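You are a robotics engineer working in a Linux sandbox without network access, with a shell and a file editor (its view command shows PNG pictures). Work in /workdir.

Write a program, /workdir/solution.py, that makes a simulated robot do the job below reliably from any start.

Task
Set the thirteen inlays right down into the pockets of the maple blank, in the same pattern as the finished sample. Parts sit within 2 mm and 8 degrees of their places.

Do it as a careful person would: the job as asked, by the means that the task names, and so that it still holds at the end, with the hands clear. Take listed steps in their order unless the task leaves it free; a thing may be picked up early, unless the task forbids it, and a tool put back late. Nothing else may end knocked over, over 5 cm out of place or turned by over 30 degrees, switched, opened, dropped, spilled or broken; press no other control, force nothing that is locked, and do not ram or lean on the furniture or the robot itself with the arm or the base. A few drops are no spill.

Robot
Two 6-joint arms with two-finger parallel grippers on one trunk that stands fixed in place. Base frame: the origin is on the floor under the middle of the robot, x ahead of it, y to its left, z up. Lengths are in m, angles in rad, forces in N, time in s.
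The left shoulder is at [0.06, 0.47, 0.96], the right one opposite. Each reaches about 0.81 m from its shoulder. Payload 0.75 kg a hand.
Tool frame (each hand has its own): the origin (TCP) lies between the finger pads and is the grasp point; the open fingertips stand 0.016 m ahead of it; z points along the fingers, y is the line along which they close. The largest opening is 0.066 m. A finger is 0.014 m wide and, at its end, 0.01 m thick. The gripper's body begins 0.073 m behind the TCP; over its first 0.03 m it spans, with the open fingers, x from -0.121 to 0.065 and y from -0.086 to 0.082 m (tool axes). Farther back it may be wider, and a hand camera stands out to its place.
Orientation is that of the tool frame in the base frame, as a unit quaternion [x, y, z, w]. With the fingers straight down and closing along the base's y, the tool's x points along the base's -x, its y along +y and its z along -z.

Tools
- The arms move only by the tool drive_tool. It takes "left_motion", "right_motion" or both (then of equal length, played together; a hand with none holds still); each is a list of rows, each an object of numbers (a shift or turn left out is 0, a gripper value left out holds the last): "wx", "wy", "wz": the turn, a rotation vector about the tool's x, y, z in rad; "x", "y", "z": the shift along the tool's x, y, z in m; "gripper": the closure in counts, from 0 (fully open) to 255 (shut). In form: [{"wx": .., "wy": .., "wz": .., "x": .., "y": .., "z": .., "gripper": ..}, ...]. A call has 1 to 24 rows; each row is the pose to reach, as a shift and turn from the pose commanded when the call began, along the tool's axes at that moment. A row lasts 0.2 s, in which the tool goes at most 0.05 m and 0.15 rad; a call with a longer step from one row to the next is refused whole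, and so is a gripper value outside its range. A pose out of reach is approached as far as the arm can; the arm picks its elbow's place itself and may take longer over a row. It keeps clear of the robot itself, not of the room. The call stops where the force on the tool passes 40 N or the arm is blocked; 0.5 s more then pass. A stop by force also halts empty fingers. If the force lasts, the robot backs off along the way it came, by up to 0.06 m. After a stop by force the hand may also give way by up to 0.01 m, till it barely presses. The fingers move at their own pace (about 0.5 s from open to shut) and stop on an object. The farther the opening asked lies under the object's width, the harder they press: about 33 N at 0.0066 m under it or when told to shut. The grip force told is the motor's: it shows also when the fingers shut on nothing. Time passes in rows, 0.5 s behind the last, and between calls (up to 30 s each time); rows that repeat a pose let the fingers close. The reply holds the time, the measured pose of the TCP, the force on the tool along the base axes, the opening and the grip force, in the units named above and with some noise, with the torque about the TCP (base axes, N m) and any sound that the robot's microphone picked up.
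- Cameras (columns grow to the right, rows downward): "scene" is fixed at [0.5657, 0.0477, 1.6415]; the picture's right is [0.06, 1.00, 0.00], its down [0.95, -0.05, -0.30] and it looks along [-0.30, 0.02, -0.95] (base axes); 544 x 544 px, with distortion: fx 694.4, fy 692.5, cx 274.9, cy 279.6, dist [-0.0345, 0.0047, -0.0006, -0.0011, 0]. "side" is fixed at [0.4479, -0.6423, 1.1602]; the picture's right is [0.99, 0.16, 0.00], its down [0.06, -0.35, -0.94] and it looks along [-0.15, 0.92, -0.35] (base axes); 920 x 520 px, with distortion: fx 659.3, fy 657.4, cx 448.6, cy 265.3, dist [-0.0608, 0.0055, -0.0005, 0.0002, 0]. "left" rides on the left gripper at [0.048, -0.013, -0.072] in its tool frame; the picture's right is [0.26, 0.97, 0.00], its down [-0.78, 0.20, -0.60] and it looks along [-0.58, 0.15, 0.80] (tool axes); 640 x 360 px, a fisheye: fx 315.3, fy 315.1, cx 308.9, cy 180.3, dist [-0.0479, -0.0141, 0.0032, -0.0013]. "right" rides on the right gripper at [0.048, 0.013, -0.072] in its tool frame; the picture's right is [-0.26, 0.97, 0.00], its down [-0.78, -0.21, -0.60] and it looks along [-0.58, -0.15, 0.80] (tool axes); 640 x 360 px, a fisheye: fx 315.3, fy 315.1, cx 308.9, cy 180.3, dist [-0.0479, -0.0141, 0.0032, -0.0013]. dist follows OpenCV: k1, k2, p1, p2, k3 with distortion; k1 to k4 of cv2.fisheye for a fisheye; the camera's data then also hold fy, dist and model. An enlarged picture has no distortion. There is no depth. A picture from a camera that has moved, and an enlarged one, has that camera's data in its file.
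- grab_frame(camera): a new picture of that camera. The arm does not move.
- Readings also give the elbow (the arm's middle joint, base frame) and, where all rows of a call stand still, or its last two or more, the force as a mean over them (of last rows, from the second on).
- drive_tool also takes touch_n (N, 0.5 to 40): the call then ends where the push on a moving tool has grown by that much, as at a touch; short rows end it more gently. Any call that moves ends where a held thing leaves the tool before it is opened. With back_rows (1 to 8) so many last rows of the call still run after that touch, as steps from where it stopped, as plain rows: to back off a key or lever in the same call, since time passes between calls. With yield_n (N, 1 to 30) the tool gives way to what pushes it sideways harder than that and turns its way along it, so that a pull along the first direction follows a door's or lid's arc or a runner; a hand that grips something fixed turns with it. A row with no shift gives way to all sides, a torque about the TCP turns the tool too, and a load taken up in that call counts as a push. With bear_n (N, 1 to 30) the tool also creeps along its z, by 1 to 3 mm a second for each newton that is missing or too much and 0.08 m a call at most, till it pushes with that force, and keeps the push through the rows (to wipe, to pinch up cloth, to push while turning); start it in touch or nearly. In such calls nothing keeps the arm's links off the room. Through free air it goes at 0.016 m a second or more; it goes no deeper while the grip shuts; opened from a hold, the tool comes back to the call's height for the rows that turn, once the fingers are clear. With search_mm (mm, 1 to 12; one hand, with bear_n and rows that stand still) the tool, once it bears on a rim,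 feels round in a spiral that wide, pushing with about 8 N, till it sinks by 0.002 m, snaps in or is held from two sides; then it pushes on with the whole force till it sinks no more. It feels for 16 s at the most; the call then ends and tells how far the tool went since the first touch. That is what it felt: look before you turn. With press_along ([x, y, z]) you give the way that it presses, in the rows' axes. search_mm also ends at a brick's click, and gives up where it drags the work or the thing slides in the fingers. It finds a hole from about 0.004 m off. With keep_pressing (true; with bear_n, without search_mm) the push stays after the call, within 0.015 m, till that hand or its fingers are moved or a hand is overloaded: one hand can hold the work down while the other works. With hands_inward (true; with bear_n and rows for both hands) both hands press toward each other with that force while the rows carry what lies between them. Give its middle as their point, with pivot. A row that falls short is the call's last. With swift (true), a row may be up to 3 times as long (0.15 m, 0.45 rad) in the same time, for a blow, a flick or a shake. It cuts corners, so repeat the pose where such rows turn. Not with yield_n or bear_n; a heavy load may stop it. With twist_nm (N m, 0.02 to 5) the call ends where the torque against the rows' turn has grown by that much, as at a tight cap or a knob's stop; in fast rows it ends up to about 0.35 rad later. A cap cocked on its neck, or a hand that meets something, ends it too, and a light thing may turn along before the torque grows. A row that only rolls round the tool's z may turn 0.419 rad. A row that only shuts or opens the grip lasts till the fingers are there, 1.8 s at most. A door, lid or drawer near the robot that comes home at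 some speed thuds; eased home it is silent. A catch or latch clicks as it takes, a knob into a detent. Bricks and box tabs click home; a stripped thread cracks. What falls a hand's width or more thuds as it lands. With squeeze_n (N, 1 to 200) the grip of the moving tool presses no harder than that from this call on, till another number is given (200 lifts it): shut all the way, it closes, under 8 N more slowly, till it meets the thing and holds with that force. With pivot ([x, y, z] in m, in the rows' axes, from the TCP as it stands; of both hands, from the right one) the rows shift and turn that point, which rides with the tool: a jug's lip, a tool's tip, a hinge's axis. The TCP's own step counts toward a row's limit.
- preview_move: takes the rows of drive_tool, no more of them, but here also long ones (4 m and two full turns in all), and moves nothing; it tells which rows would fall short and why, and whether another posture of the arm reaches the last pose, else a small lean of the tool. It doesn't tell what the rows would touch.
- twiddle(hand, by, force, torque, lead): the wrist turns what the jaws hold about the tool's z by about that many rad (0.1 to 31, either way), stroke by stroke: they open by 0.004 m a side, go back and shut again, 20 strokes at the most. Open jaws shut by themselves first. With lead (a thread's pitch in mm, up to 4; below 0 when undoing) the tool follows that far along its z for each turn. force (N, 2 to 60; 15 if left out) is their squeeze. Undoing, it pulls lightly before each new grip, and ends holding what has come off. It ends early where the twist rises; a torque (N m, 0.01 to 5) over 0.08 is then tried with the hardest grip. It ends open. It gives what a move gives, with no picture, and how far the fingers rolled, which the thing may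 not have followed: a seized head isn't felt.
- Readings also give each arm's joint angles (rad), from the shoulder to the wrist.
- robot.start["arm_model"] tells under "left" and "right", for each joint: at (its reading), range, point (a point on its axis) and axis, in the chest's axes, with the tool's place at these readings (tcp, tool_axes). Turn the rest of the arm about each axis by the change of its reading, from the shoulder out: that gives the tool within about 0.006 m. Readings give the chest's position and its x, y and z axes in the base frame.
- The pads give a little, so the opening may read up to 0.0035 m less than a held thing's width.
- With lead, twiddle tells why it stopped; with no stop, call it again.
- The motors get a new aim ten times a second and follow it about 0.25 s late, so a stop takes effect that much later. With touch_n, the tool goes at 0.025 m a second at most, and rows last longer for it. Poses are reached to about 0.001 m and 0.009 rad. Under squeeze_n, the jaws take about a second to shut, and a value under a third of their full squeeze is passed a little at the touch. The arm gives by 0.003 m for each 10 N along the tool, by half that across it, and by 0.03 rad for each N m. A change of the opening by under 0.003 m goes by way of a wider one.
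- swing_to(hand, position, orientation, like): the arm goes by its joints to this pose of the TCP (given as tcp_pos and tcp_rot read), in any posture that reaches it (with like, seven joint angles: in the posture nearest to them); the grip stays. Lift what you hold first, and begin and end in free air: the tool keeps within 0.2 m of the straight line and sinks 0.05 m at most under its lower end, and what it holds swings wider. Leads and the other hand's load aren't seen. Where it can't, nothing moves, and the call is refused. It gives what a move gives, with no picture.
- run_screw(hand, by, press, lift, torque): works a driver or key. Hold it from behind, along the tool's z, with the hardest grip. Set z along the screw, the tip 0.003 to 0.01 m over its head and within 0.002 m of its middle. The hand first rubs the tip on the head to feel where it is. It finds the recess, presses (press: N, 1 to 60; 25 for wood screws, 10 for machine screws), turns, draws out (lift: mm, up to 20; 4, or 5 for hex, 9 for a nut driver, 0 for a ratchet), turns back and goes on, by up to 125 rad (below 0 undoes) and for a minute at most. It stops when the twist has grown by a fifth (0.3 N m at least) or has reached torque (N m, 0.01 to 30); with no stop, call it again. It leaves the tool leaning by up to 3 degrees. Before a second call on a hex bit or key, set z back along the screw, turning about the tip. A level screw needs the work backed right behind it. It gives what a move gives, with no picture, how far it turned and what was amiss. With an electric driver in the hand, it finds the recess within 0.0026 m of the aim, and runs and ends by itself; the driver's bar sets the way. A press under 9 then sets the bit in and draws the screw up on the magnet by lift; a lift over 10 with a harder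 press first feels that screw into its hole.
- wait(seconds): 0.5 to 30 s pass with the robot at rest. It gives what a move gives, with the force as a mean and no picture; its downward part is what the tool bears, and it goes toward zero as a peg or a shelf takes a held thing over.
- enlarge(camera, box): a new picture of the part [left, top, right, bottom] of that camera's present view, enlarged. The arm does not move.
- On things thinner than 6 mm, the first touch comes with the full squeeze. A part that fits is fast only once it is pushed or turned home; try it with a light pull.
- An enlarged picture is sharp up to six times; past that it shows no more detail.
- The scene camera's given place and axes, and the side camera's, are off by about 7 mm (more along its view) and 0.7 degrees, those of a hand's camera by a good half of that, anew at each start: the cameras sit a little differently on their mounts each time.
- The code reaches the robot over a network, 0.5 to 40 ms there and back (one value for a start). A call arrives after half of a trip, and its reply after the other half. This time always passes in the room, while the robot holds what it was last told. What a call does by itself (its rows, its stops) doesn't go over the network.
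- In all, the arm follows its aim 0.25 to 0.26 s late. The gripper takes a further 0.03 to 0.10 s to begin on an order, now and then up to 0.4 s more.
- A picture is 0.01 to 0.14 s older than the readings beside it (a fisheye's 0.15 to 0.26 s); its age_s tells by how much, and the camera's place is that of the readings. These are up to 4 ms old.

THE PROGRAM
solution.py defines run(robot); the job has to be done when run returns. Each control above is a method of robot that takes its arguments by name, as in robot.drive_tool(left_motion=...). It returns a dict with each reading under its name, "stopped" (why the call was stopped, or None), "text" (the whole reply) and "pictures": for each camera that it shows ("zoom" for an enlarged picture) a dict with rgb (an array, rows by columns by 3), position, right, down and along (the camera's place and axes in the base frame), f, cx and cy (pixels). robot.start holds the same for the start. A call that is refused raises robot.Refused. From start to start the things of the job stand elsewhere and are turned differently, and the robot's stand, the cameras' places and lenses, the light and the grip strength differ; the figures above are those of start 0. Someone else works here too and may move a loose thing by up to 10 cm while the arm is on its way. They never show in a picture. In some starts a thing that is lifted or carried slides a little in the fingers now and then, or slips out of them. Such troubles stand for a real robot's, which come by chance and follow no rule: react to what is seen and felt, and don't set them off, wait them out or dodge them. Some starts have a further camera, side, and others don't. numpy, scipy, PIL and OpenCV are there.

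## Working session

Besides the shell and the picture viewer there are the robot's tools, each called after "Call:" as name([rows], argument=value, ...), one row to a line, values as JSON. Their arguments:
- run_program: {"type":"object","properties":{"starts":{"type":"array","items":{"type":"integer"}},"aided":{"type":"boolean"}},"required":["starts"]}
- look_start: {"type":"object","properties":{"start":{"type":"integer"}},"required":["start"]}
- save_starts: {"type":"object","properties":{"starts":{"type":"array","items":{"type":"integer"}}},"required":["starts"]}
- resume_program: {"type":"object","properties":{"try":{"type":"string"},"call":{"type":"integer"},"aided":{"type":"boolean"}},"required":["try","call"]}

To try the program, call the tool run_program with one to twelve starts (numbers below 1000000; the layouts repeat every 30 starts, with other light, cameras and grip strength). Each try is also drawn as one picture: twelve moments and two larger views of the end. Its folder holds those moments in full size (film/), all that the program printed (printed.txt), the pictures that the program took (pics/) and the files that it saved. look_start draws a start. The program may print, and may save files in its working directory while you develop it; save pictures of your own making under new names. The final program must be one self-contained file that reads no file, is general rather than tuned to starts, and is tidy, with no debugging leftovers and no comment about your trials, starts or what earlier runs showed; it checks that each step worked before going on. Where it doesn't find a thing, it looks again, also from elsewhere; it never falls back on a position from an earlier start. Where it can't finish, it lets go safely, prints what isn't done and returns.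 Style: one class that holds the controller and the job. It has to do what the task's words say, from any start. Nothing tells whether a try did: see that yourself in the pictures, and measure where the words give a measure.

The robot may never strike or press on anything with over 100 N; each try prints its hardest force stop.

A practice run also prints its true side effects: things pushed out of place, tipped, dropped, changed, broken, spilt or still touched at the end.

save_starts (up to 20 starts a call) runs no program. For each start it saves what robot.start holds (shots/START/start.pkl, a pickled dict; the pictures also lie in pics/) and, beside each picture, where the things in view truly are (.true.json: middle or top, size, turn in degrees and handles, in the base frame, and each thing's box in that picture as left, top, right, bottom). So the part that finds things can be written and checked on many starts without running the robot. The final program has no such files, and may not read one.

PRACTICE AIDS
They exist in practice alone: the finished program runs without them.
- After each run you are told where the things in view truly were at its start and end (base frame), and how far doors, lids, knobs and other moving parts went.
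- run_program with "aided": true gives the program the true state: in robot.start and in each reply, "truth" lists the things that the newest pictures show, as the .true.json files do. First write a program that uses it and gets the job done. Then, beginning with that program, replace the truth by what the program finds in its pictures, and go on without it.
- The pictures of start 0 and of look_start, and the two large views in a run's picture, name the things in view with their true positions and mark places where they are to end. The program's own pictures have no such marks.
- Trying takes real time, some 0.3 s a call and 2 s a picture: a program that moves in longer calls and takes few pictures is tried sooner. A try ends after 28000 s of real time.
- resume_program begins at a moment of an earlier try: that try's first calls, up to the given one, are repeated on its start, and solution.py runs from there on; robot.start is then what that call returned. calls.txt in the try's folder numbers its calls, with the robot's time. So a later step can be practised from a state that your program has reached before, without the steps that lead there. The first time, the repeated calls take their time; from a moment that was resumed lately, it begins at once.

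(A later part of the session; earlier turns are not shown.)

```bash
cd /workdir; ls; wc -l src/*.py; cat mk.sh; cat lg.sh
```

```text
bcand.py
bench.py
blist.py
bview.py
cands.log
cands.pkl
cands.py
col.pkl
dev.py
drops.py
dry.py
dry2.py
dry3.py
ds.pkl
ds.py
ed.py
endpics.py
exp
final_026.py
hard.py
held_ds.pkl
held_ds.py
held_ev.pkl
held_ev.py
ins.py
judge.pkl
kin.py
layouts.pkl
lg.sh
lint.py
mc.py
mc2.py
mc3.py
mk.sh
mont.py
outs.py
picks.py
pics
res.py
runs
shots
slid.py
solution.py
src
src_023
src_025
src_026
src_028
src_old
src_old2
src_old3
start0
stuck.py
stuck2.py
t1.py
t10.py
t11.py
t12.py
t13.py
t14.py
t15.py
t16.py
t17.py
t18.py
t19.py
t2.py
t20.py
t21.py
t22.py
t23.py
t24.py
t25.py
t26.py
t27.py
t28.py
t29.py
t3.py
t30.py
t31.py
t32.py
t33.py
t34.py
t35.py
t36.py
t37.py
t38.py
t39.py
t4.py
t40.py
t42.py
t43.py
t5.py
t6.py
t7.py
t8.py
t9.py
tune.py
tune2.py
tune3.py
tune4.py
tune5.py
v.py
   200 src/a_geom.py
    43 src/b_things.py
   416 src/c_vision.py
   111 src/d_arm.py
   194 src/e_plan.py
  1177 src/m_job.py
  2141 total
#!/bin/bash
cd /workdir
printf '%s\n' "$(for f in src/*.py; do cat $f; echo; echo; done; [ -n "$1" ] && cat exp/devhead.py "$@")" > solution.py
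#!/bin/bash
# lg.sh RUN START FROM TO : compact log between calls
awk -v a=${3:-0} -v b=${4:-99999} '$1+0>=a && $1+0<=b' /workdir/runs/$(printf %03d $1)_start$2/log.txt | sed -e 's/ drive_tool stopped in row . (.* hand): it sank.*measured one/ SANK/' -e "s/'the [a-z]* tool went since the first touch: //" -e 's/ q \[.*//' -e 's/  */ /g' | cut -c1-200
```

```bash
cd /workdir; sed -n 1,420p src/m_job.py
```

```text
# ---------------------------------------------------------------- the job

ZERO_SD = np.array([1.0, 0.3, 0.5, 2.2, 2.2, 2.0]) * DEG    # how far the joints' readings may be off
FLEX_SD = np.r_[np.full(3, 0.7 * MM), np.full(3, 0.4 * DEG)]  # what else is off, and changes with the posture
SQUEEZE, PAD_GIVE = 25, 1.1 * MM
SLIDE = 0.4                                                 # how far the tips slide outward for each length pressed in
MOST_TRIES, MOST_FAILURES, MOST_SETBACKS, MOST_SEARCHES, MOST_MISHAPS = 7, 7, 8, 8, 70
OUT_OF_TURN = 10                                            # the cost of filling a pocket before its turn
AWKWARD = 5                                                 # a plan that costs more is not tried twice as it is
BLANK_SLIDES = np.array([-32, -18, 0, 15]) * MM             # how far the blank may be slid from its place, across
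SLIDING_LAG = 7 * MM                                        # how far the hand trails its command then
HEADINGS, LEANS = pairings(np.arange(-8, 9) * 15 * DEG, np.arange(-2, 9) * 7 * DEG)


class Mishap(Exception):
    """A step did not work out."""


class InlaySetter:
    """Controls both arms and sets the inlays.

    A Kalman filter holds the errors of both arms (joint zeros and flex) and the place of the blank; each picture
    of the blank from a hand's camera improves them.
    """

    def __init__(self, robot):
        self.robot = robot
        self.arms = {side: Record(side=side, zeros=slice(12 * k, 12 * k + 6), flex=slice(12 * k + 6, 12 * k + 12),
                                  joints=None, command=None, direction=np.zeros(6), doubt=5.0, parked=False, held=None,
                                  mount=CAMERA_MOUNTS[side], lens=robot.start['pictures'][side])
                     for k, side in enumerate(SIDES)}
        self.state = np.zeros(27)
        self.variance = np.diag(np.r_[ZERO_SD, FLEX_SD, ZERO_SD, FLEX_SD, 0, 0, 0] ** 2)
        self.bench = self.board = self.sample = self.scene_fix = None
        self.casts = {camera: np.zeros(2) for camera in (*SIDES, 'scene')}
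        self.colours, self.earlier = [None] * len(POCKETS), []
        self.loose, self.setbacks, self.done, self.reviewed = [], [], set(), set()
        self.failures, self.searches, self.troubled, self.unchecked = np.zeros(len(POCKETS)), 0, False, None
        self.take_readings(robot.start)

    # ------------------------------------------------------------ where things are

    def call(self, control, **arguments):
        try:
            return getattr(self.robot, control)(**arguments)
        except self.robot.Refused as refusal:
            raise Mishap(f'{control} was refused: {refusal}') from refusal

    def take_readings(self, reply):
        for side, arm in self.arms.items():
            joints = np.array(reply[side + '_joint angles'])[[0, 1, 3, 4, 5, 6]] * JOINT_SIGNS[side]
            if arm.joints is not None:
                kept = np.exp(-np.abs(joints - arm.joints).max() / 0.3)
                self.state[arm.flex] *= kept
                self.variance[arm.flex] *= kept
                self.variance[:, arm.flex] *= kept
                self.variance[arm.flex, arm.flex] += np.diag(FLEX_SD ** 2) * (1 - kept ** 2)
            arm.joints, arm.opening = joints, reply[side + '_opening']

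    def hand(self, arm):
        """Where the hand truly is, as far as that is known."""
        return moved(hand_at(arm.side, arm.joints + self.state[arm.zeros]), self.state[arm.flex])

    def posture(self, arm, hand):
        """The joint readings at which the hand truly has this pose."""
        return joints_for(arm.side, moved(hand, -self.state[arm.flex])) - self.state[arm.zeros]

    def effort(self, arm, hands):
        return strain(joints_for(arm.side, hands) - self.state[arm.zeros])

    @property
    def blank(self):
        return shift(self.state[24:26], BLANK_HEIGHT) @ about('z', self.state[26])

    def doubt_blank(self, place_sd, turn_sd):
        self.variance[24:, 24:] += np.diag([place_sd, place_sd, turn_sd]) ** 2

    def assume_blank(self, at):
        self.state[24:] = twist(at)[[0, 1, 5]]
        self.doubt_blank(15 * MM, 1.5 * DEG)

    def seat(self, pocket):
        return self.blank @ SEATS[pocket]

    def mouth(self, pocket):
        return carry(self.blank, POCKETS[pocket][1][:3, 3])

    def set_inlay(self, pocket):
        return Record(colour=self.colours[pocket], shape=POCKETS[pocket][0], pose=self.seat(pocket),
                      variance=scatter(1 * MM, 0.5 * DEG))

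    def seated(self, pockets):
        """Inlays set in these pockets, as pairs of a solid and its pose."""
        return [(SOLIDS[POCKETS[k][0]], self.seat(k)) for k in pockets]

    def fixtures(self):
        """What stands on the bench, as pairs of a solid and its pose."""
        if self.bench is None:
            return []
        return ([(solid, self.bench) for solid in NEIGHBOURS] + [(BLANK_BODY, self.blank), (BLANK_BASE, self.blank)]
                + [(SAMPLE_BODY, self.sample)] * (self.sample is not None))

    def room(self, without=None, filled=None):
        """Height maps of all that the hand has to keep clear of: first the robot's stand, then what is on the bench."""
        things = [box(rectangle(0.1, 0.7), shift(0.1, 0, 0), 0.845)]
        if self.bench is None:
            return height_maps(things + [box(rectangle(0.4, 0.6), shift(0.6, 0, 0), 0.85)])
        things += [carry(at, solid.corners) for solid, at in self.fixtures()]
        if self.board is not None:
            things.append(box(BOARD_OUTLINE, self.board, BOARD_HEIGHT - 1 * MM))
        things += [carry(at, solid.corners) for solid, at in self.seated(self.done if filled is None else filled)]
        things += [carry(inlay.pose, SOLIDS[inlay.shape].corners) for inlay in self.loose if inlay is not without]
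        return height_maps(things)

    def floor_at(self, place):
        """The height of what a loose inlay at this place lies on."""
        if (np.abs(carry(inverse(self.blank), place)[:2]) < [20 * MM, 186 * MM]).all():
            return BLANK_HEIGHT
        if self.board is not None and (np.abs(carry(inverse(self.board), place)[:2]) < BOARD_OUTLINE.max(0)).all():
            return BOARD_HEIGHT
        return TABLE

    # ------------------------------------------------------------ moving

    def send(self, arm, commands, opening=None, **options):
        """Drives the arm through joint commands, in as many rows and calls as that needs."""
        rows = [arm.command]
        for command in commands:
            step = gap(hand_at(arm.side, rows[-1]) @ TCP, hand_at(arm.side, command) @ TCP)
            count = 1 + int(max(np.linalg.norm(step[:3]) / 0.04, np.linalg.norm(step[3:]) / 0.125))
            rows += list(np.linspace(rows[-1], command, count + 1)[1:])
        grip = {} if opening is None else {'gripper': float(np.clip(255 * (1 - opening / WIDEST), 0, 255))}
        for first in range(1, len(rows), 24):
            batch, origin = rows[first:first + 24], inverse(hand_at(arm.side, arm.command) @ TCP)
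            motion = [dict(zip(('x', 'y', 'z', 'wx', 'wy', 'wz'),
                               twist(origin @ hand_at(arm.side, row) @ TCP).tolist()), **grip) for row in batch]
            reply = self.call('drive_tool', **{arm.side + '_motion': motion}, **options)
            self.take_readings(reply)
            arm.command = batch[-1]
            if reply['stopped']:
                arm.command, arm.doubt = arm.joints, 5.0
                raise Mishap(f"the {arm.side} arm stopped: {reply['stopped']}")

    def follow(self, arm, path, free=True, **options):
        """Leads the joints along a path, commanding them ahead by their sag and friction.

        Rows are relative, so what the joints miss in free air is put down to the command that the next rows start from.
        """
        commands, last = [], arm.joints
        arm.doubt += 0.1 + 8 * np.abs(path[-1] - last).max()
        for joints in path:
            arm.direction = np.where(np.abs(joints - last) > 0.0007, np.sign(joints - last), arm.direction)
            commands.append(joints - SAG + arm.direction * STICTION)
            last = joints
        self.send(arm, commands, **options)
        if free:
            arm.doubt /= 1 + arm.doubt
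            arm.command = arm.command + arm.doubt * (arm.joints - last)

    def line(self, arm, end, step=8 * MM):
        start = self.hand(arm)
        span = gap(start, end)
        count = 1 + int(max(np.linalg.norm(span[:3]) / step, np.linalg.norm(span[3:]) / (6 * step)))
        return [self.posture(arm, between(start, end, (k + 1) / count)) for k in range(count)]

    def run_up(self, arm, hand):
        """Postures that bring each joint to this pose from the same side every time, as on the way down."""
        joints, above = self.posture(arm, hand), self.posture(arm, backed_off(hand, 3 * MM))
        behind = above - 0.003 * np.sign(joints - above + 0.0003)
        return [behind, behind, behind, joints, joints]

    def settle(self, arm, hand, across, height=np.inf):
        """Brings the hand to a pose nearby, several times if need be, till it is within these bounds of it."""
        for _ in range(5):
            miss = gap(hand, self.hand(arm))
            if (np.linalg.norm(miss[:2]) < across and abs(miss[2]) < min(height, 2 * across)
                    and np.abs(miss[3:]).max() < 1.2 * DEG):
                break
            self.follow(arm, self.line(arm, backed_off(hand, 3 * MM))[:-1] + self.run_up(arm, hand))

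    def withdraw(self, arm, distance, **options):
        self.follow(arm, self.line(arm, backed_off(self.hand(arm), distance), 4 * MM), **options)

    def travel(self, arm, hand, **options):
        """Takes the hand to a pose, in a bow over whatever lies between; the other arm makes way first."""
        for other in self.arms.values():
            if other is not arm:
                self.park(other)
        arm.parked = False
        start, end = arm.joints, self.posture(arm, hand)
        a, b = hand_at(arm.side, start)[:3, 3], hand_at(arm.side, end)[:3, 3]
        count = 1 + int(max(np.linalg.norm(b - a) / 0.035, np.abs(end - start)[3:].sum() / 0.16))
        top, maps = max(a[2], b[2], 0.83 * (count > 3)), self.room()
        points = hand_points(max(arm.opening, options.get('opening') or 0))
        if arm.held:
            points = np.vstack([points, carry(arm.held.at, SOLIDS[arm.held.shape].corners)])
        for _ in range(3):
            path = [joints_to(arm.side, start + (end - start) * share, np.r_[(a + (b - a) * share)[:2], top])
                    for share in np.arange(count + 1) / count]
            hands = np.array([hand_at(arm.side, joints + self.state[arm.zeros]) for joints in path])
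            lack = intrusion(maps, hands, points).max() + (28 * MM if count > 3 else 8 * MM)
            if lack < 1 * MM:
                break
            top += lack
        self.follow(arm, path[:1] + path + self.run_up(arm, hand), **options)

    def park(self, arm):
        """Takes the arm up and back, out of the other arm's way and out of the scene camera's view."""
        if arm.parked:
            return
        hand = self.hand(arm)
        if hand[2, 3] < 0.9:
            self.follow(arm, [joints_to(arm.side, arm.joints, np.r_[hand[:2, 3], 0.93])] * 2)
        joints = joints_for(arm.side, leaning([0.25, 0.85 * SHOULDERS[arm.side][1], 1.0], 0, 0))
        tool = hand_at(arm.side, joints) @ TCP
        self.take_readings(self.call('swing_to', hand=arm.side, position=tool[:3, 3].tolist(),
                                     orientation=Rotation.from_matrix(tool[:3, :3]).as_quat().tolist(),
                                     like=np.insert(joints * JOINT_SIGNS[arm.side], 2, 0).tolist()))
        arm.command, arm.direction, arm.doubt, arm.parked = joints, np.zeros(6), 5.0, True

    def park_both(self):
        for arm in self.arms.values():
            self.park(arm)

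    def set_fingers(self, arm, opening, **options):
        self.send(arm, [arm.command], opening=opening, **options)

    def widest_opening(self, maps, hand, width, choices):
        """The widest of these openings beyond the width that brings the fingers no nearer to anything."""
        depths = [intrusion(maps, hand[None], hand_points(width + extra))[:2].clip(0).sum() for extra in choices]
        return width + max(extra for extra, depth in zip(choices, depths) if depth < depths[0] + 0.5 * MM)

    # ------------------------------------------------------------ looking

    def look(self, arm, target, width):
        """An enlarged picture, by the hand's camera, of about this width round a point."""
        hand, lens = self.hand(arm), arm.lens
        seen = carry(inverse(hand @ arm.mount), target)
        angle = np.arctan2(np.hypot(*seen[:2]), seen[2])
        middle = [lens['cx'], lens['cy']] + lens['f'] * angle * (1 + lens['dist'][0] * angle ** 2) * unit(seen[:2])
        size = np.array(lens['rgb'].shape[1::-1])
        half = int(np.clip(lens['f'] * np.arctan2(width / 2, np.linalg.norm(seen)), 54, size.min() / 2))
        middle = np.clip(middle, half, size - half).astype(int)
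        reply = self.call('enlarge', camera=arm.side, box=np.r_[middle - half, middle + half].tolist())
        picture = as_picture(reply['pictures']['zoom'])
        picture.at, picture.cast = hand @ arm.mount, self.casts[arm.side]
        block(picture, fingers(hand, arm.held.width + 0.2 * MM if arm.held else arm.opening))
        return picture

    def view(self, target, distance, width, arms=None, heading=None, lean=10 * DEG):
        """Takes a hand's camera to where it sees a point past the fingers, and returns the arm and the picture."""
        maps, options = self.room(), []
        for arm in arms or self.arms.values():
            ahead = shift(-arm.mount[:3, 3] - distance * unit([-0.3, -arm.mount[1, 3] / 0.1, 1]))
            hands = np.array([leaning(target, *angles) @ ahead for angles in zip(HEADINGS, LEANS)])
            costs = self.effort(arm, hands) + 2 * (LEANS - lean) ** 2 + 0.2 * arm.parked
            costs += 0.05 * HEADINGS ** 2 if heading is None else 0.5 * (1 - np.cos(HEADINGS - heading))
            for spot in np.c_[ring(10 * MM, 6), np.full(6, -4 * MM)] + target:
                costs += 0.6 * hidden((hands @ arm.mount)[:, :3, 3], spot, self.fixtures())
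            depths = intrusion(maps, hands, hand_points(40 * MM))[-1]
            costs += np.where(depths < -10 * MM, 0, np.inf)
            options.append((costs.min(), arm, hands[costs.argmin()]))
        cost, arm, hand = min(options, key=lambda option: option[0])
        if np.isinf(cost):
            if distance > 0.3:
                raise Mishap('no hand can look there')
            return self.view(target, distance + 0.025, width, arms, heading, lean)
        self.travel(arm, hand, opening=None if arm.held else 40 * MM)
        return arm, self.look(arm, target, width)

    def overview(self):
        """A picture of the bench by the scene camera, put together from enlargements."""
        self.park_both()
        whole, side, shots = as_picture(self.robot.start['pictures']['scene']), 190, []
        region = pixels(whole, box(rectangle(0.21, 0.28), self.bench @ shift(-0.01, 0, 0), TABLE)).astype(np.float32)
        size = np.array(whole.rgb.shape[1::-1])
        low, high = np.clip(region.min(0), 0, size - side), np.clip(region.max(0), side, size) - side
        counts = 1 + np.ceil(np.maximum(high - low, 0) / (side - 6)).astype(int)
        for corner in itertools.product(*(np.linspace(*ends).astype(int) for ends in zip(low, high, counts))):
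            tile = (rectangle(side / 2, side / 2) + corner + side / 2).astype(np.float32)
            if cv2.intersectConvexConvex(region, tile)[0] > 0:
                reply = self.call('enlarge', camera='scene', box=np.r_[corner, np.add(corner, side)].tolist())
                shots.append(reply['pictures']['zoom'])
        picture = stitched(shots)
        if self.scene_fix is None:
            turns = np.arange(-8, 9) * 0.3 * DEG
            score, at = match_row(picture, contrast(picture, 25), self.blank, (0.03, 0.03), turns)
            if score > 0.4:
                self.scene_fix = self.blank @ inverse(at)
                self.casts['scene'] = colour_cast([picture], at, MAPLE_FROM_ABOVE)
        if self.scene_fix is not None:
            picture.at, picture.cast = self.scene_fix @ picture.at, self.casts['scene']
            self.find_sample(picture)
            self.follow_blank(picture)
        self.find_board(picture)
        return picture

    def follow_blank(self, picture):
        """Notices in an overview whether the blank has been moved, and where to."""
        free = picture.free
        block(picture, [] if self.sample is None else [(SAMPLE_BODY, self.sample)])
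        image, picture.free, picture.bodies = contrast(picture, 25), free, []
        here = match_row(picture, image, self.blank, (4 * MM, 4 * MM), np.arange(-2, 3) * 0.5 * DEG)
        anywhere = match_row(picture, image, self.bench, (0.16, 0.16), np.arange(-45, 46) * DEG)
        if anywhere[0] > max(0.35, here[0] + 0.08):
            self.assume_blank(anywhere[1])

    def sweep(self, targets):
        """Pictures of the bench: first by the scene camera, then by the hands, from over each of these points."""
        yield self.overview()
        for target in targets():
            yield self.view(target, 0.22, 0.3)[1]

    def find_own_fingertips(self, arm):
        """Measures where the hand's camera sits, from the outline of the open fingers."""
        given, edges = inverse(CAMERA_MOUNTS[arm.side]), finger_edges(arm.opening)
        picture = self.look(arm, carry(self.hand(arm), [0, 0, -0.01]), 0.12)
        guess = slide(picture, [shift(0, 0, z * MM) @ given for z in (0, -4, 4, -8, 8)], lambda _: edges, 14 * MM,
                      0.6 * MM)
        fit = fit_pose(picture, guess, lambda _: edges, spread(8 * MM, 0.1 * DEG), [2 * MM, 1 * MM, 0.5 * MM], given)
        if fit.support > 0.6:
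            arm.mount = inverse(fit.at)
        return fit.support > 0.6

    def fit_blank(self, arm, picture, pocket, reach=4 * MM, guess=None):
        """Fits the blank round a pocket and learns from that; returns whether it was found."""
        near = shift(POCKETS[pocket][1][:3, 3])
        expected = inverse(picture.at) @ self.blank @ near
        start = expected if guess is None else inverse(picture.at) @ guess @ near
        eye = carry(near, inverse(start)[:3, 3])
        parts = [BLANK_EDGES, some(BASE_EDGES, ~hidden(BASE_EDGES.points, eye, [(BLANK_BODY, pose())], 0.7 * MM))]
        for k, (shape, _) in enumerate(POCKETS):
            edges = placed(visible_edges(SOLIDS[shape], carry(inverse(SEATS[k]), eye)), SEATS[k])
            edges.blur += 0.15 * MM
            parts.append(some(edges, edges.points[:, 2] > 0.5 * MM) if k in self.done else POCKET_EDGES[k])
        model, inlays = joined(parts), [(SOLIDS[POCKETS[k][0]], SEATS[k]) for k in self.done]
        model = placed(some(model, ~hidden(model.points, eye, inlays, -0.4 * MM)), inverse(near))
        bodies = [(solid, inverse(picture.at) @ at) for solid, at in picture.bodies]

        def edges_for(at):
            return some(model, ~hidden(carry(at, model.points), np.zeros(3), bodies, 0.7 * MM))

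        def fitted(share):
            first = slide(picture, [shift(unit(start[:3, 3]) * reach * share) @ start], edges_for, reach, 0.6 * MM)
            return fit_pose(picture, first, edges_for, spread(reach, 6 * reach),
                            [0.6 * reach, 2 * MM, 1 * MM, 0.5 * MM], start)

        fit = fitted(0)
        if fit.count < 200 or fit.support < 0.8:
            fit = max([fit, *map(fitted, (-0.5, 0.5, -1, 1))], key=lambda other: other.evidence)
        if fit.support < 0.5 or fit.count < 12:
            return False
        self.learn(arm, self.blank @ near, twist(inverse(expected) @ fit.at), fit.information)
        picture.at = self.hand(arm) @ arm.mount
        picture.bodies = [(solid, picture.at @ at) for solid, at in bodies]
        return True

    def learn(self, arm, spot, surprise, information):
        """Updates the filter: a spot of the blank was seen off its expected pose by surprise, in its own axes."""
        hand, joint_rates = chain(arm.side, arm.joints + self.state[arm.zeros])
        lever, rates = np.eye(6), np.zeros((6, 27))
        lever[:3, 3:] = np.cross(np.eye(3), spot[:3, 3] - hand[:3, 3]).T
        rates[:, arm.zeros], rates[:, arm.flex] = -lever @ joint_rates, -lever
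        rates[:, 24:] = np.c_[np.eye(6)[:, :2], np.r_[np.cross(UP, spot[:3, 3] - self.blank[:3, 3]), UP]]
        rates = np.kron(np.eye(2), spot[:3, :3].T) @ rates
        noise = np.linalg.inv(information + spread(0.05, 0.5)) + np.linalg.inv(spread(0.25 * MM, 0.2 * DEG))
        if surprise @ np.linalg.solve(rates @ self.variance @ rates.T + noise, surprise) > 25:
            self.doubt_blank(np.linalg.norm(surprise[:2]), abs(surprise[5]))
        gain = self.variance @ rates.T @ np.linalg.inv(rates @ self.variance @ rates.T + noise)
        self.state += gain @ surprise
        self.variance -= gain @ rates @ self.variance

    def sight_blank(self, arm, pocket, search, turn_range):
        """Looks for the blank from well above a pocket, and learns from it; returns whether it was found."""
        _, picture = self.view(self.mouth(pocket), 0.2, 0.3, [arm], heading=0)
        score, at = match_row(picture, contrast(picture, 25), self.blank, (search, search),
                              np.arange(-turn_range, turn_range, 0.7 * DEG))
        return score > 0.2 and self.fit_blank(arm, picture, pocket, 8 * MM, at)

    def find_blank(self):
        """Finds the blank anywhere on the bench, by the fixed cameras or else by the hands."""
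        self.park_both()
        middle, turns = shift(0.55, 0, BLANK_HEIGHT), np.arange(-30, 31) * DEG
        for camera in ('scene', 'side', 'left', 'right'):
            if camera in SIDES:
                picture = self.view(carry(middle, [0, 0.2 * SHOULDERS[camera][1], 0]), 0.3, 0.6, [self.arms[camera]])[1]
            elif camera in self.robot.start['pictures']:
                picture = as_picture(self.call('grab_frame', camera=camera)['pictures'][camera])
            else:
                continue
            size = 11 * MM * picture.f / np.linalg.norm(picture.at[:3, 3] - middle[:3, 3])
            score, at = match_row(picture, contrast(picture, size), middle, (0.2, 0.25), turns)
            if score > 0.45:
                self.bench = at if self.bench is None else self.bench
                return self.assume_blank(at)
        raise Mishap('the blank is not in sight')

    def calibrate(self, arm):
        """Measures the arm's errors on the blank, from afar and then closely in several postures."""
        outer = len(POCKETS) - 2 if arm.side == 'left' else 1
        inner, inward = (outer + 6) // 2, -np.sign(SHOULDERS[arm.side][1])
        for place in ([0.4, -0.14 * inward, 0.93], [0.45, -0.1 * inward, 0.9], [0.36, -0.2 * inward, 0.96]):
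            self.travel(arm, leaning(place, 0, 0.3), opening=WIDEST)
            if self.find_own_fingertips(arm):
                break
        if not any(self.sight_blank(arm, pocket, 0.05, 8 * DEG) for pocket in (inner, outer, 6)):
            raise Mishap(f'the {arm.side} hand does not see the blank')
        pictures = []
        for pocket, heading, lean in ((inner, 0.7, 0.2), (outer, 1.7, 0), (outer, -0.6, 0.1), (inner, 0.4, 0.7)):
            _, picture = self.view(self.mouth(pocket), 0.135, 0.13, [arm], heading * inward, lean)
            if self.fit_blank(arm, picture, pocket, 12 * MM):
                pictures.append(picture)
        self.casts[arm.side] = colour_cast(pictures, self.blank, MAPLE)

    def find_sample(self, picture):
        """Finds the sample as a row of brightly coloured patches behind the blank; returns whether it is seen."""
        image = (1 - 2 * np.max([paint(picture, colour) for colour in HUES], 0)) * picture.free
        places = [] if self.sample is None else [(self.sample, (0.015, 0.015), np.arange(-3, 4))]
        places.append((shift(0.11, 0, SAMPLE_HEIGHT - BLANK_HEIGHT) @ self.blank, (0.065, 0.12), np.arange(-25, 26)))
        for frame, search, turns in places:
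```

```bash
cd /workdir; sed -n 420,800p src/m_job.py
```

```text
        for frame, search, turns in places:
            score, at = match_row(picture, image, frame, search, turns * DEG)
            if score > 0.23:
                if not self.earlier and self.sample is not None and np.abs(gap(self.sample, at)[:2]).max() > 16 * MM:
                    self.colours = [None] * len(POCKETS)
                self.sample = at
                return True
        return False

    def read_sample(self, picture):
        """Reads the colours of those inlays of the sample that the picture shows."""
        if not self.find_sample(picture):
            return
        tints = [paint(picture, colour, 0.8) for colour in COLOURS]
        for k, (_, pocket) in enumerate(POCKETS):
            spots = pixels(picture, carry(self.sample @ pocket, np.c_[ring(1.5 * MM, 8), np.zeros(8)]))
            if inside(picture, spots).all() and sample(picture.free.astype(np.float32), spots).min() > 0.9:
                shares = np.array([sample(tint, spots).mean() for tint in tints])
                if shares.max() > 0.7 and shares.sum() - shares.max() < 0.3:
                    self.colours[k] = COLOURS[shares.argmax()]

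    def learn_pattern(self):
        def targets():
            for k in (3, 9, 1, 11, 6, 0, 12, 4, 8):
                if None in self.colours[max(k - 2, 0):k + 3]:
                    guess = shift(0.11, 0, 0.02) @ self.blank if self.sample is None else self.sample
                    yield carry(guess, POCKETS[k][1][:3, 3])

        pictures = []
        for picture in self.sweep(targets):
            self.read_sample(picture)
            pictures.append(picture)
            if None not in self.colours:
                return pictures[0]
        raise Mishap('the pattern of the sample cannot be read')

    def kind(self, pocket):
        return self.colours[pocket], POCKETS[pocket][0]

    def find_board(self, picture):
        """Finds the felt board as the place where its outline holds the most white."""
        lab, frame = picture.lab, shift(-0.1, 0, BOARD_HEIGHT - BLANK_HEIGHT) @ self.bench
        white = ((np.hypot(lab[..., 1], lab[..., 2]) < 14) & (lab[..., 0] > 0.75 * np.percentile(lab[..., 0], 97)))
        template = np.pad(np.ones((38, 177), np.float32), 4, constant_values=-2)
        score, at = match_row(picture, white.astype(np.float32), frame, (0.12, 0.12), np.arange(-30, 31) * DEG,
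                              template=template)
        if score > 0.4:
            self.board = at

    def ground(self, picture, pixel):
        """Where a loose inlay seen at this pixel would be, and how the ground is there: see find_inlays."""
        place = on_plane(picture, pixel, BLANK_HEIGHT + THICKNESS / 2)
        if (np.abs(carry(inverse(self.blank), place)[:2]) < [21 * MM, 160 * MM]).all():
            taken = any(np.linalg.norm(place - self.seat(k)[:3, 3]) < 12 * MM for k in self.done)
            return None if taken else place, None
        place = on_plane(picture, pixel, BOARD_HEIGHT + THICKNESS / 2)
        if self.floor_at(place) != BOARD_HEIGHT:
            place = on_plane(picture, pixel, TABLE + THICKNESS / 2)
        if hidden(place[None], picture.at[:3, 3], self.fixtures(), 2.5 * MM)[0]:
            return None, None
        steps = np.c_[ring(19 * MM, 48), np.zeros(48)]
        rises = np.array([self.floor_at(place + step) for step in steps]) - self.floor_at(place)
        downhill = None if self.board is None or rises.max() > 10 * MM else unit(-rises @ steps)
        x, y, _ = carry(inverse(self.bench), place)
        return place if -0.2 < x < 0.2 and -0.29 < y < 0.31 else None, downhill

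    def rest_on_floor(self, inlay, eye):
        """Slides a found inlay along the line of sight till it touches what it lies on; returns whether it can."""
        solid, ray = SOLIDS[inlay.shape], inlay.pose[:3, 3] - eye
        corners = carry(inlay.pose, solid.corners)
        floor = self.floor_at(inlay.pose[:3, 3] if inlay.resting else corners[corners[:, 2].argmin()])
        if not inlay.resting:
            floor = TABLE if floor == BOARD_HEIGHT else floor - 2 * MM * (floor == BLANK_HEIGHT)
        inlay.pose = shift(ray * (floor - lowest(inlay.shape, inlay.pose)) / ray[2]) @ inlay.pose
        height_sd, tilt_sd = (0.7 * MM, 0.5 * DEG) if inlay.resting else (2 * MM, 5 * DEG)
        inlay.variance = in_frame(scatter([3 * MM, 3 * MM, height_sd], [tilt_sd, tilt_sd, 4 * DEG]), inlay.pose[:3, :3])
        if floor > BOARD_HEIGHT:
            return self.floor_at(inlay.pose[:3, 3]) == BLANK_HEIGHT
        return min(clearance(*body, carry(inlay.pose, solid.points)).min() for body in self.fixtures()) > -4 * MM

    def note_inlays(self, picture, near=None, radius=np.inf):
        """Finds the loose inlays in a picture, or those near a point, and brings the list of them up to date."""
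        def ground(pixel):
            place, downhill = self.ground(picture, pixel)
            far = place is not None and near is not None and np.linalg.norm((place - near)[:2]) > radius
            return None if far else place, downhill

        kinds = sorted({self.kind(k) for k in range(len(POCKETS)) if k not in self.done})
        found = [inlay for inlay in find_inlays(picture, kinds, ground) if self.rest_on_floor(inlay, picture.at[:3, 3])]
        found = [inlay for inlay in found
                 if not any(self.colours[k] == inlay.colour and clashing(self.set_inlay(k), inlay) for k in self.done)]
        self.loose = found + [old for old in self.loose if not any(clashing(old, new) for new in found)]
        return found

    def presume(self, colour, shape, at, support):
        """Notes a loose inlay that has not been seen there, but should be there."""
        self.loose.append(Record(colour=colour, shape=shape, pose=at, support=support, resting=False,
                                 variance=scatter(2 * MM, 5 * DEG)))
        return self.loose[-1]

    def forget(self, inlay):
        self.loose = [other for other in self.loose if other is not inlay]

    def setbacks_with(self, inlay):
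        """How often such an inlay could not be found, reached or gripped at this place."""
        return sum(alike(inlay, other) for other in self.setbacks)

    def candidates(self, kind):
        """The likeliest loose inlays of a kind and the empty pockets for them, both from right to left."""
        pockets = [k for k in range(len(POCKETS)) if k not in self.done and self.kind(k) == kind]
        inlays = [inlay for inlay in self.loose if kind_of(inlay) == kind and self.setbacks_with(inlay) < MOST_SETBACKS]
        inlays.sort(key=lambda inlay: 0.25 * self.setbacks_with(inlay) - inlay.support)
        return sorted(inlays[:len(pockets)], key=lambda inlay: inlay.pose[1, 3]), pockets

    def lacking(self):
        """The kinds of which fewer loose inlays are known, and not in doubt, than there are empty pockets."""
        kinds = [self.kind(k) for k in self.open_pockets()]
        known = [kind_of(inlay) for inlay in self.loose if not self.setbacks_with(inlay)]
        return {kind for kind in kinds if known.count(kind) < kinds.count(kind)}

    def survey(self, overview):
        """Lists the loose inlays anew; where the overview shows too few, those seen before are kept in mind."""
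        former, self.loose = self.loose, []
        self.note_inlays(overview)
        lacking = self.lacking()
        for old in former:
            if kind_of(old) in lacking and not any(alike(old, new) for new in self.loose):
                old.support = 0.4
                self.loose.append(old)

    def search(self):
        """Looks the bench over with the hands, from another side each time, till no inlay is lacking."""
        self.searches += 1
        self.survey(self.overview())
        swing = (0.6, 0, 1.2, -1.2)[self.searches % 4]
        for y, xs in ((0.15, (-0.15, -0.04, 0.06)), (0, (0.06, -0.04, -0.15)), (-0.15, (-0.15, -0.04, 0.06))):
            for x in xs:
                if self.lacking():
                    target = carry(self.bench, [x, y, TABLE - BLANK_HEIGHT])
                    self.note_inlays(self.view(target, 0.22, 0.3, heading=swing - 5 * y, lean=0)[1])

    # ------------------------------------------------------------ planning

    def rate(self, maps, arm, hands, widths, extra, ceilings=np.inf):
        """A cost for each hand pose, with the fingers opening by extra from a width; infinite from its ceiling on."""
        tilts, eye = slant(hands), hands[:, 2, :3] @ unit(arm.mount[:3, 3])
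        costs = 0.7 * tilts ** 2 + 3 * hands[:, 2, 1] ** 2 + 2 * np.maximum(0.6 - eye, 0) ** 2
        costs[(tilts > 64 * DEG) | (costs >= ceilings)] = np.inf
        if np.isfinite(costs).any():
            costs[np.isfinite(costs)] += self.effort(arm, hands[np.isfinite(costs)])
        costs[costs >= ceilings] = np.inf
        for width in np.unique(widths[np.isfinite(costs)]):
            chosen = np.flatnonzero(np.isfinite(costs) & (widths == width))
            for part in np.array_split(chosen, 1 + len(chosen) // 200):
                costs[part] += crowding(maps, hands[part], width, width + extra)
        return costs

    def best_hand(self, maps, hands, tolls, width, extra):
        """The arm and the hand pose, of these, that cost the least."""
        costs = {side: self.rate(maps, arm, hands, np.full(len(hands), width), extra) + tolls + 0.2 * arm.parked
                 for side, arm in self.arms.items()}
        side = min(costs, key=lambda side: costs[side].min())
        if np.isinf(costs[side].min()):
            raise Mishap('no hand gets at the blank there')
        return self.arms[side], hands[costs[side].argmin()]

    def deliveries(self, maps, arm, shape, grasps, goals, known=None):
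        """For each grasp, the cheapest way to one of the goals, or the known one: its cost and the inlay's pose."""
        count = len(grasps.hands)
        best = known or Record(costs=np.full(count, np.inf), poses=np.zeros((count, 4, 4)), goals=np.full(count, None))
        ks, spins = pairings(range(count), range(len(SYMMETRIES[shape])))
        for goal in sorted((goal for goal in goals if np.isfinite(goal.cost)), key=lambda goal: goal.cost):
            upright = goal.at @ SYMMETRIES[shape][spins]
            for tip in goal.tips:
                poses = tipped(shape, upright, (upright @ grasps.hands[ks])[:, :3, 1], tip) if tip else upright
                toll = goal.cost + 4 * tip ** 2
                costs = toll + self.rate(maps, arm, shift(0, 0, 1 * MM) @ poses @ grasps.hands[ks], grasps.widths[ks],
                                         2.5 * MM, best.costs[ks] - toll)
                rows = costs.reshape(-1, count).argmin(0) * count + np.arange(count)
                better = costs[rows] < best.costs
                best.costs[better], best.poses[better] = costs[rows][better], poses[rows][better]
                best.goals[better] = goal
        return best

    def best_pick(self, maps, shape, at, onward):
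        """The cheapest way to take up an inlay that lies so, given each arm's deliveries."""
        grasps, best = GRASPS[shape], Record(cost=np.inf)
        for side, ways in onward.items():
            arm, tolls = self.arms[side], ways.costs + grasps.costs + 0.1 * self.arms[side].parked
            spins, ks = pairings(range(len(SYMMETRIES[shape])), np.flatnonzero(tolls < best.cost))
            for roll in np.array([0, 12, -12, 22, -22]) * DEG if len(ks) else ():
                hands = at @ SYMMETRIES[shape][spins] @ grasps.hands[ks] @ about('x', roll)
                costs = tolls[ks] + grasps.roll_prices[ks] * roll ** 2
                costs += self.rate(maps, arm, hands, grasps.widths[ks], 8 * MM, best.cost - costs)
                row = costs.argmin()
                if costs[row] < best.cost:
                    k = ks[row]
                    best = Record(cost=costs[row], arm=arm, hand=hands[row], spin=SYMMETRIES[shape][spins[row]],
                                  grasp=grasps.hands[k], width=grasps.widths[k], goal=ways.goals[k],
                                  end=ways.poses[k].copy())
        return best

    def resting_places(self, maps, shape, lying=None, cost=0.0):
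        """Goals where an inlay can be set down with room round it: flat, or lying as in that pose."""
        x, y = pairings(np.arange(-0.17, -0.05, 0.005), np.arange(-0.2, 0.2, 0.005))
        places = carry(self.bench, np.c_[x, y, np.zeros(len(x))])
        cells = tuple(np.round((places[:, :2] - MAP_CORNER) / MM).astype(int).T)
        board, table = (ndimage.distance_transform_edt(np.abs(maps[0] - level) < 0.1 * MM)[cells] * MM
                        for level in (BOARD_HEIGHT - 1 * MM, TABLE))
        merits = np.minimum(np.maximum(board, table), 30 * MM) - 6 * MM * (table > 0) - 0.06 * np.abs(places[:, 1])
        spots = []
        for k in np.argsort(-merits)[:400]:
            if len(spots) < 3 and all(np.linalg.norm((places[k] - spot)[:2]) > 0.05 for spot in spots):
                spots.append(places[k])
        if lying is None:
            tips = min(TOPPLING[shape] - 14 * DEG, 28 * DEG) * np.array([0, 0.5, -0.5, 1, -1])
            attitude, yaws = pose(), np.arange(0, 360 / len(SPINS[shape]), 20)
        else:
            attitude, yaws, tips = pose(lying[:3, :3]), np.arange(0, 360, 30), [0]
        return [Record(at=laid(shape, shift(spot) @ about('z', yaw * DEG) @ attitude, self.floor_at(spot)), tips=tips,
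                       cost=cost, pocket=None) for spot in spots for yaw in yaws]

    def seat_goals(self, pocket):
        """Goals in a pocket: upright or, at a cost, a little tilted, which lets the arm reach farther."""
        shape, entries = POCKETS[pocket][0], [(np.zeros(3), 0.0)]
        for axis, sign in ((0, 1), (0, -1), (1, -1)):
            entries += [(SEATS[pocket][axis, :3] * sign * angle, 0.8 + 40 * angle ** 2)
                        for angle in np.array([5, 9, 12, 16]) * DEG
                        if OUTLINES[shape][:, 1 - axis].max() * np.sin(angle) < 2.4 * MM]
        return [Record(at=self.seat(pocket) @ in_pocket(shape, tilt), tilt=tilt, tips=[0], cost=cost, pocket=pocket)
                for tilt, cost in entries]

    def plan(self, inlay, pocket):
        """How to take an inlay up, and where to: to its pocket, or first to a place where it can be taken anew."""
        shape, maps, goals, onward = inlay.shape, self.room(inlay), self.seat_goals(pocket), {}
        on_side = inlay.resting and abs(inlay.pose[2, 2]) < 0.5
        for enough, lying in ((2.5, None), (7 if on_side else np.inf, inlay.pose), (np.inf, None)):
            onward = {side: self.deliveries(maps, arm, shape, GRASPS[shape], goals, onward.get(side))
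                      for side, arm in self.arms.items()}
            best = self.best_pick(maps, shape, inlay.pose, onward)
            if best.cost <= enough:
                return best
            goals = self.resting_places(maps, shape, lying)
            for goal in goals:
                goal.cost = 1.2 + self.best_pick(maps, shape, goal.at, onward).cost

    def clearing(self, inlay):
        """How to take an inlay up and lay it aside: flat or, at a cost, as it lies."""
        shape, maps = inlay.shape, self.room(inlay)
        goals = self.resting_places(maps, shape) + self.resting_places(maps, shape, inlay.pose, 3)
        onward = {side: self.deliveries(maps, arm, shape, GRASPS[shape], goals) for side, arm in self.arms.items()}
        return self.best_pick(maps, shape, inlay.pose, onward)

    def blocking_neighbour(self, inlay):
        """The pocket whose inlay has to come out again to free one that has strayed next to it, if there is one."""
        done, options = self.done, [(self.clearing(inlay).cost + self.setbacks_with(inlay) - 1.5, None)]
        for k in done:
            if options[0][0] > 0 and apart(self.set_inlay(k), inlay) < 35 * MM:
                self.done = done - {k}
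                options.append((self.clearing(inlay).cost + 0.3 * self.clearing(self.set_inlay(k)).cost, k))
        self.done = done
        return min(options, key=lambda option: option[0])[1]

    def order_pockets(self):
        """Settles which of each two neighbouring pockets is filled first, so that the fingers have the most room."""
        def cost(pocket, filled):
            shape, maps = POCKETS[pocket][0], self.room(filled=filled)
            return min(50, *((self.deliveries(maps, arm, shape, GRASPS[shape], self.seat_goals(pocket)).costs
                              + GRASPS[shape].costs).min() for arm in self.arms.values()))

        orders = {True: (0.0, [])}
        for pocket in range(len(POCKETS)):
            options = {later: [(total + cost(pocket, filled), earlier + [filled])
                               for first, (total, earlier) in orders.items()
                               for filled in [[pocket - 1] * (not first) + [pocket + 1] * later]]
                       for later in (False, True)[:len(POCKETS) - pocket]}
            orders = {later: min(ways) for later, ways in options.items()}
        self.earlier = orders[False][1]

    def next_task(self):
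        """A pocket whose turn it is, an inlay for it and a plan; awkward inlays wait till there is more room.

        An inlay that seems out of reach still gets a closer look before a pocket is filled out of turn.
        """
        pockets, best = self.open_pockets(), Record(cost=np.inf)
        tolls = {k: self.failures[k] + OUT_OF_TURN * len(set(self.earlier[k]) & set(pockets)) for k in pockets}
        for pocket in sorted(pockets, key=tolls.get):
            inlays, alternatives = self.candidates(self.kind(pocket))
            if len(inlays) == len(alternatives) and self.failures[pocket] < 2:
                inlays = [inlays[alternatives.index(pocket)]]
            for inlay in inlays if best.cost > tolls[pocket] + 4 else ():
                plan = self.plan(inlay, pocket)
                cost = min(plan.cost, 0.8 * OUT_OF_TURN) + tolls[pocket] + 3 * self.setbacks_with(inlay)
                if cost < best.cost:
                    best = Record(cost=cost, pocket=pocket, inlay=inlay, plan=plan)
        return best

    def open_pockets(self):
        return [k for k in range(len(POCKETS)) if k not in self.done and self.failures[k] < MOST_FAILURES]

    # ------------------------------------------------------------ handling an inlay

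    def inspect(self, inlay, plan):
        """Looks closely at a loose inlay, from several sides till two sightings agree, and returns it as found anew."""
        arms, heading, attempt, sightings = None, 0, self.setbacks_with(inlay), [inlay]
        if np.isfinite(plan.cost):
            arms, heading = [plan.arm], np.arctan2(-plan.hand[1, 0], -plan.hand[0, 0])
        for count, swing in enumerate(np.roll([0, 0.8, -0.8, 1.5, -1.5], -2 * attempt)[:4]):
            place = sightings[-1].pose[:3, 3]
            _, picture = self.view(place, 0.135, 0.1, arms, heading + swing)
            found = [other for other in self.note_inlays(picture, place, 0.035) if kind_of(other) == kind_of(inlay)]
            if found:
                sightings.append(min(found, key=lambda other: apart(other, inlay) - 0.05 * other.support))
                if any(unlike(inlay.shape, old.pose, sightings[-1].pose) < 12 * DEG for old in sightings[:-1]):
                    sightings[1:] = sightings[-1:]
                    break
            elif count and len(sightings) == 1 and attempt % 2 and inlay.support > 0.6:
                self.loose = [inlay] + [other for other in self.loose if not clashing(other, inlay)]
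                return inlay
            elif count and len(sightings) == 1:
                self.forget(inlay)
                raise Mishap(f'the {name(inlay)} is not where it was seen')
        best = max(sightings[1:], key=lambda other: other.merit / other.count)
        self.loose = [best] + [other for other in self.loose if other is not inlay and not clashing(other, best)]
        return best

    def track(self, arm, inlay, reach):
        """Looks at the inlay that the hand is about to take, and corrects its pose."""
        picture = self.look(arm, inlay.pose[:3, 3], 0.06)
        slack = in_frame(scatter([0.4 * reach, 0.4 * reach, 0], [0, 0, 1.5 * DEG]), inlay.pose[:3, :3])
        variance, bottom = inlay.variance + slack, BLANK_HEIGHT - 1 * MM if on_blank(inlay) else -np.inf
        fit = refit_inlay(picture, inlay, inlay.pose, variance, reach, bottom)
        if fit.support < 0.65:
            starts = [shift(*aside, 0) @ inlay.pose for aside in ((0, 0), *ring(0.6 * reach, 6))]
            fit = max([fit] + [refit_inlay(picture, inlay, start, variance, 0, bottom) for start in starts],
                      key=lambda other: other.merit)
        if fit.support < 0.5:
            raise Mishap(f'the {name(inlay)} is not under the hand')
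        inlay.pose, inlay.variance = fit.pose, fit.variance

    def pick(self, inlay, plan):
        """Comes down over an inlay by sight, grips it and lifts it."""
        if np.isinf(plan.cost):
            raise Mishap(f'the {name(inlay)} cannot be reached')
        arm, relative = plan.arm, inverse(inlay.pose) @ plan.hand
        opening = self.widest_opening(self.room(inlay), plan.hand, plan.width, np.array([8, 11, 14]) * MM)
        self.travel(arm, backed_off(plan.hand, 16 * MM), opening=opening)
        self.track(arm, inlay, 6 * MM)
        self.settle(arm, backed_off(inlay.pose @ relative, 9 * MM), 2 * MM)
        for _ in range(3):
            self.settle(arm, inlay.pose @ relative, 1.6 * MM, 0.8 * MM)
            self.track(arm, inlay, 3 * MM)
            miss = gap(inlay.pose @ relative, self.hand(arm))
            if np.linalg.norm(miss[:2]) < 2.2 * MM and abs(miss[2]) < 1.2 * MM:
                break
        self.set_fingers(arm, 0, squeeze_n=SQUEEZE)
        if abs(arm.opening + PAD_GIVE - plan.width) > 2.2 * MM:
            self.set_fingers(arm, max(opening, arm.opening + 6 * MM))
            raise Mishap(f'the fingers did not close on the {name(inlay)} as they should')
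        in_pads = twist(inverse(self.hand(arm)) @ inlay.pose @ plan.spin @ plan.grasp) * [1, 0, 1, 0, 1, 0]
        at = untwist(in_pads) @ inverse(plan.grasp)
        arm.held = Record(colour=inlay.colour, shape=inlay.shape, width=plan.width, at=at, gripped=at, first=at)
        self.forget(inlay)
        self.withdraw(arm, 12 * MM)

    def refit_held(self, arm, picture):
        """Measures how the inlay sits in the fingers, where it may have slid or turned; returns whether it is seen."""
        held, hand = arm.held, self.hand(arm)
        variance = scatter([1 * MM, 0.2 * MM, 1 * MM], [0.7 * DEG, 1.5 * DEG, 1.5 * DEG])
        variance = in_frame(variance, held.gripped[:3, :3])
        sight = unit((held.at[:3, 3] - arm.mount[:3, 3]) * [1, 0, 1])

        def worth(fit):
            """A fit's merit less a price for turning and, as a dot's size tells little, for a dot's depth."""
            change = gap(held.gripped, inverse(hand) @ fit.pose)
            depth = abs(change[:3] @ sight) * (held.shape == 'dot')
            return fit.merit - fit.count * (0.9 * np.linalg.norm(change[3:]) + 50 * depth)

        fit = refit_inlay(picture, held, hand @ held.gripped, variance, 0)
        if fit.support < 0.7 or np.linalg.norm(gap(hand @ held.gripped, fit.pose)[:3]) > 1.2 * MM:
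            guesses = [hand @ moved(held.gripped, np.r_[sight * ahead * MM, 0, angle * DEG, 0])
```

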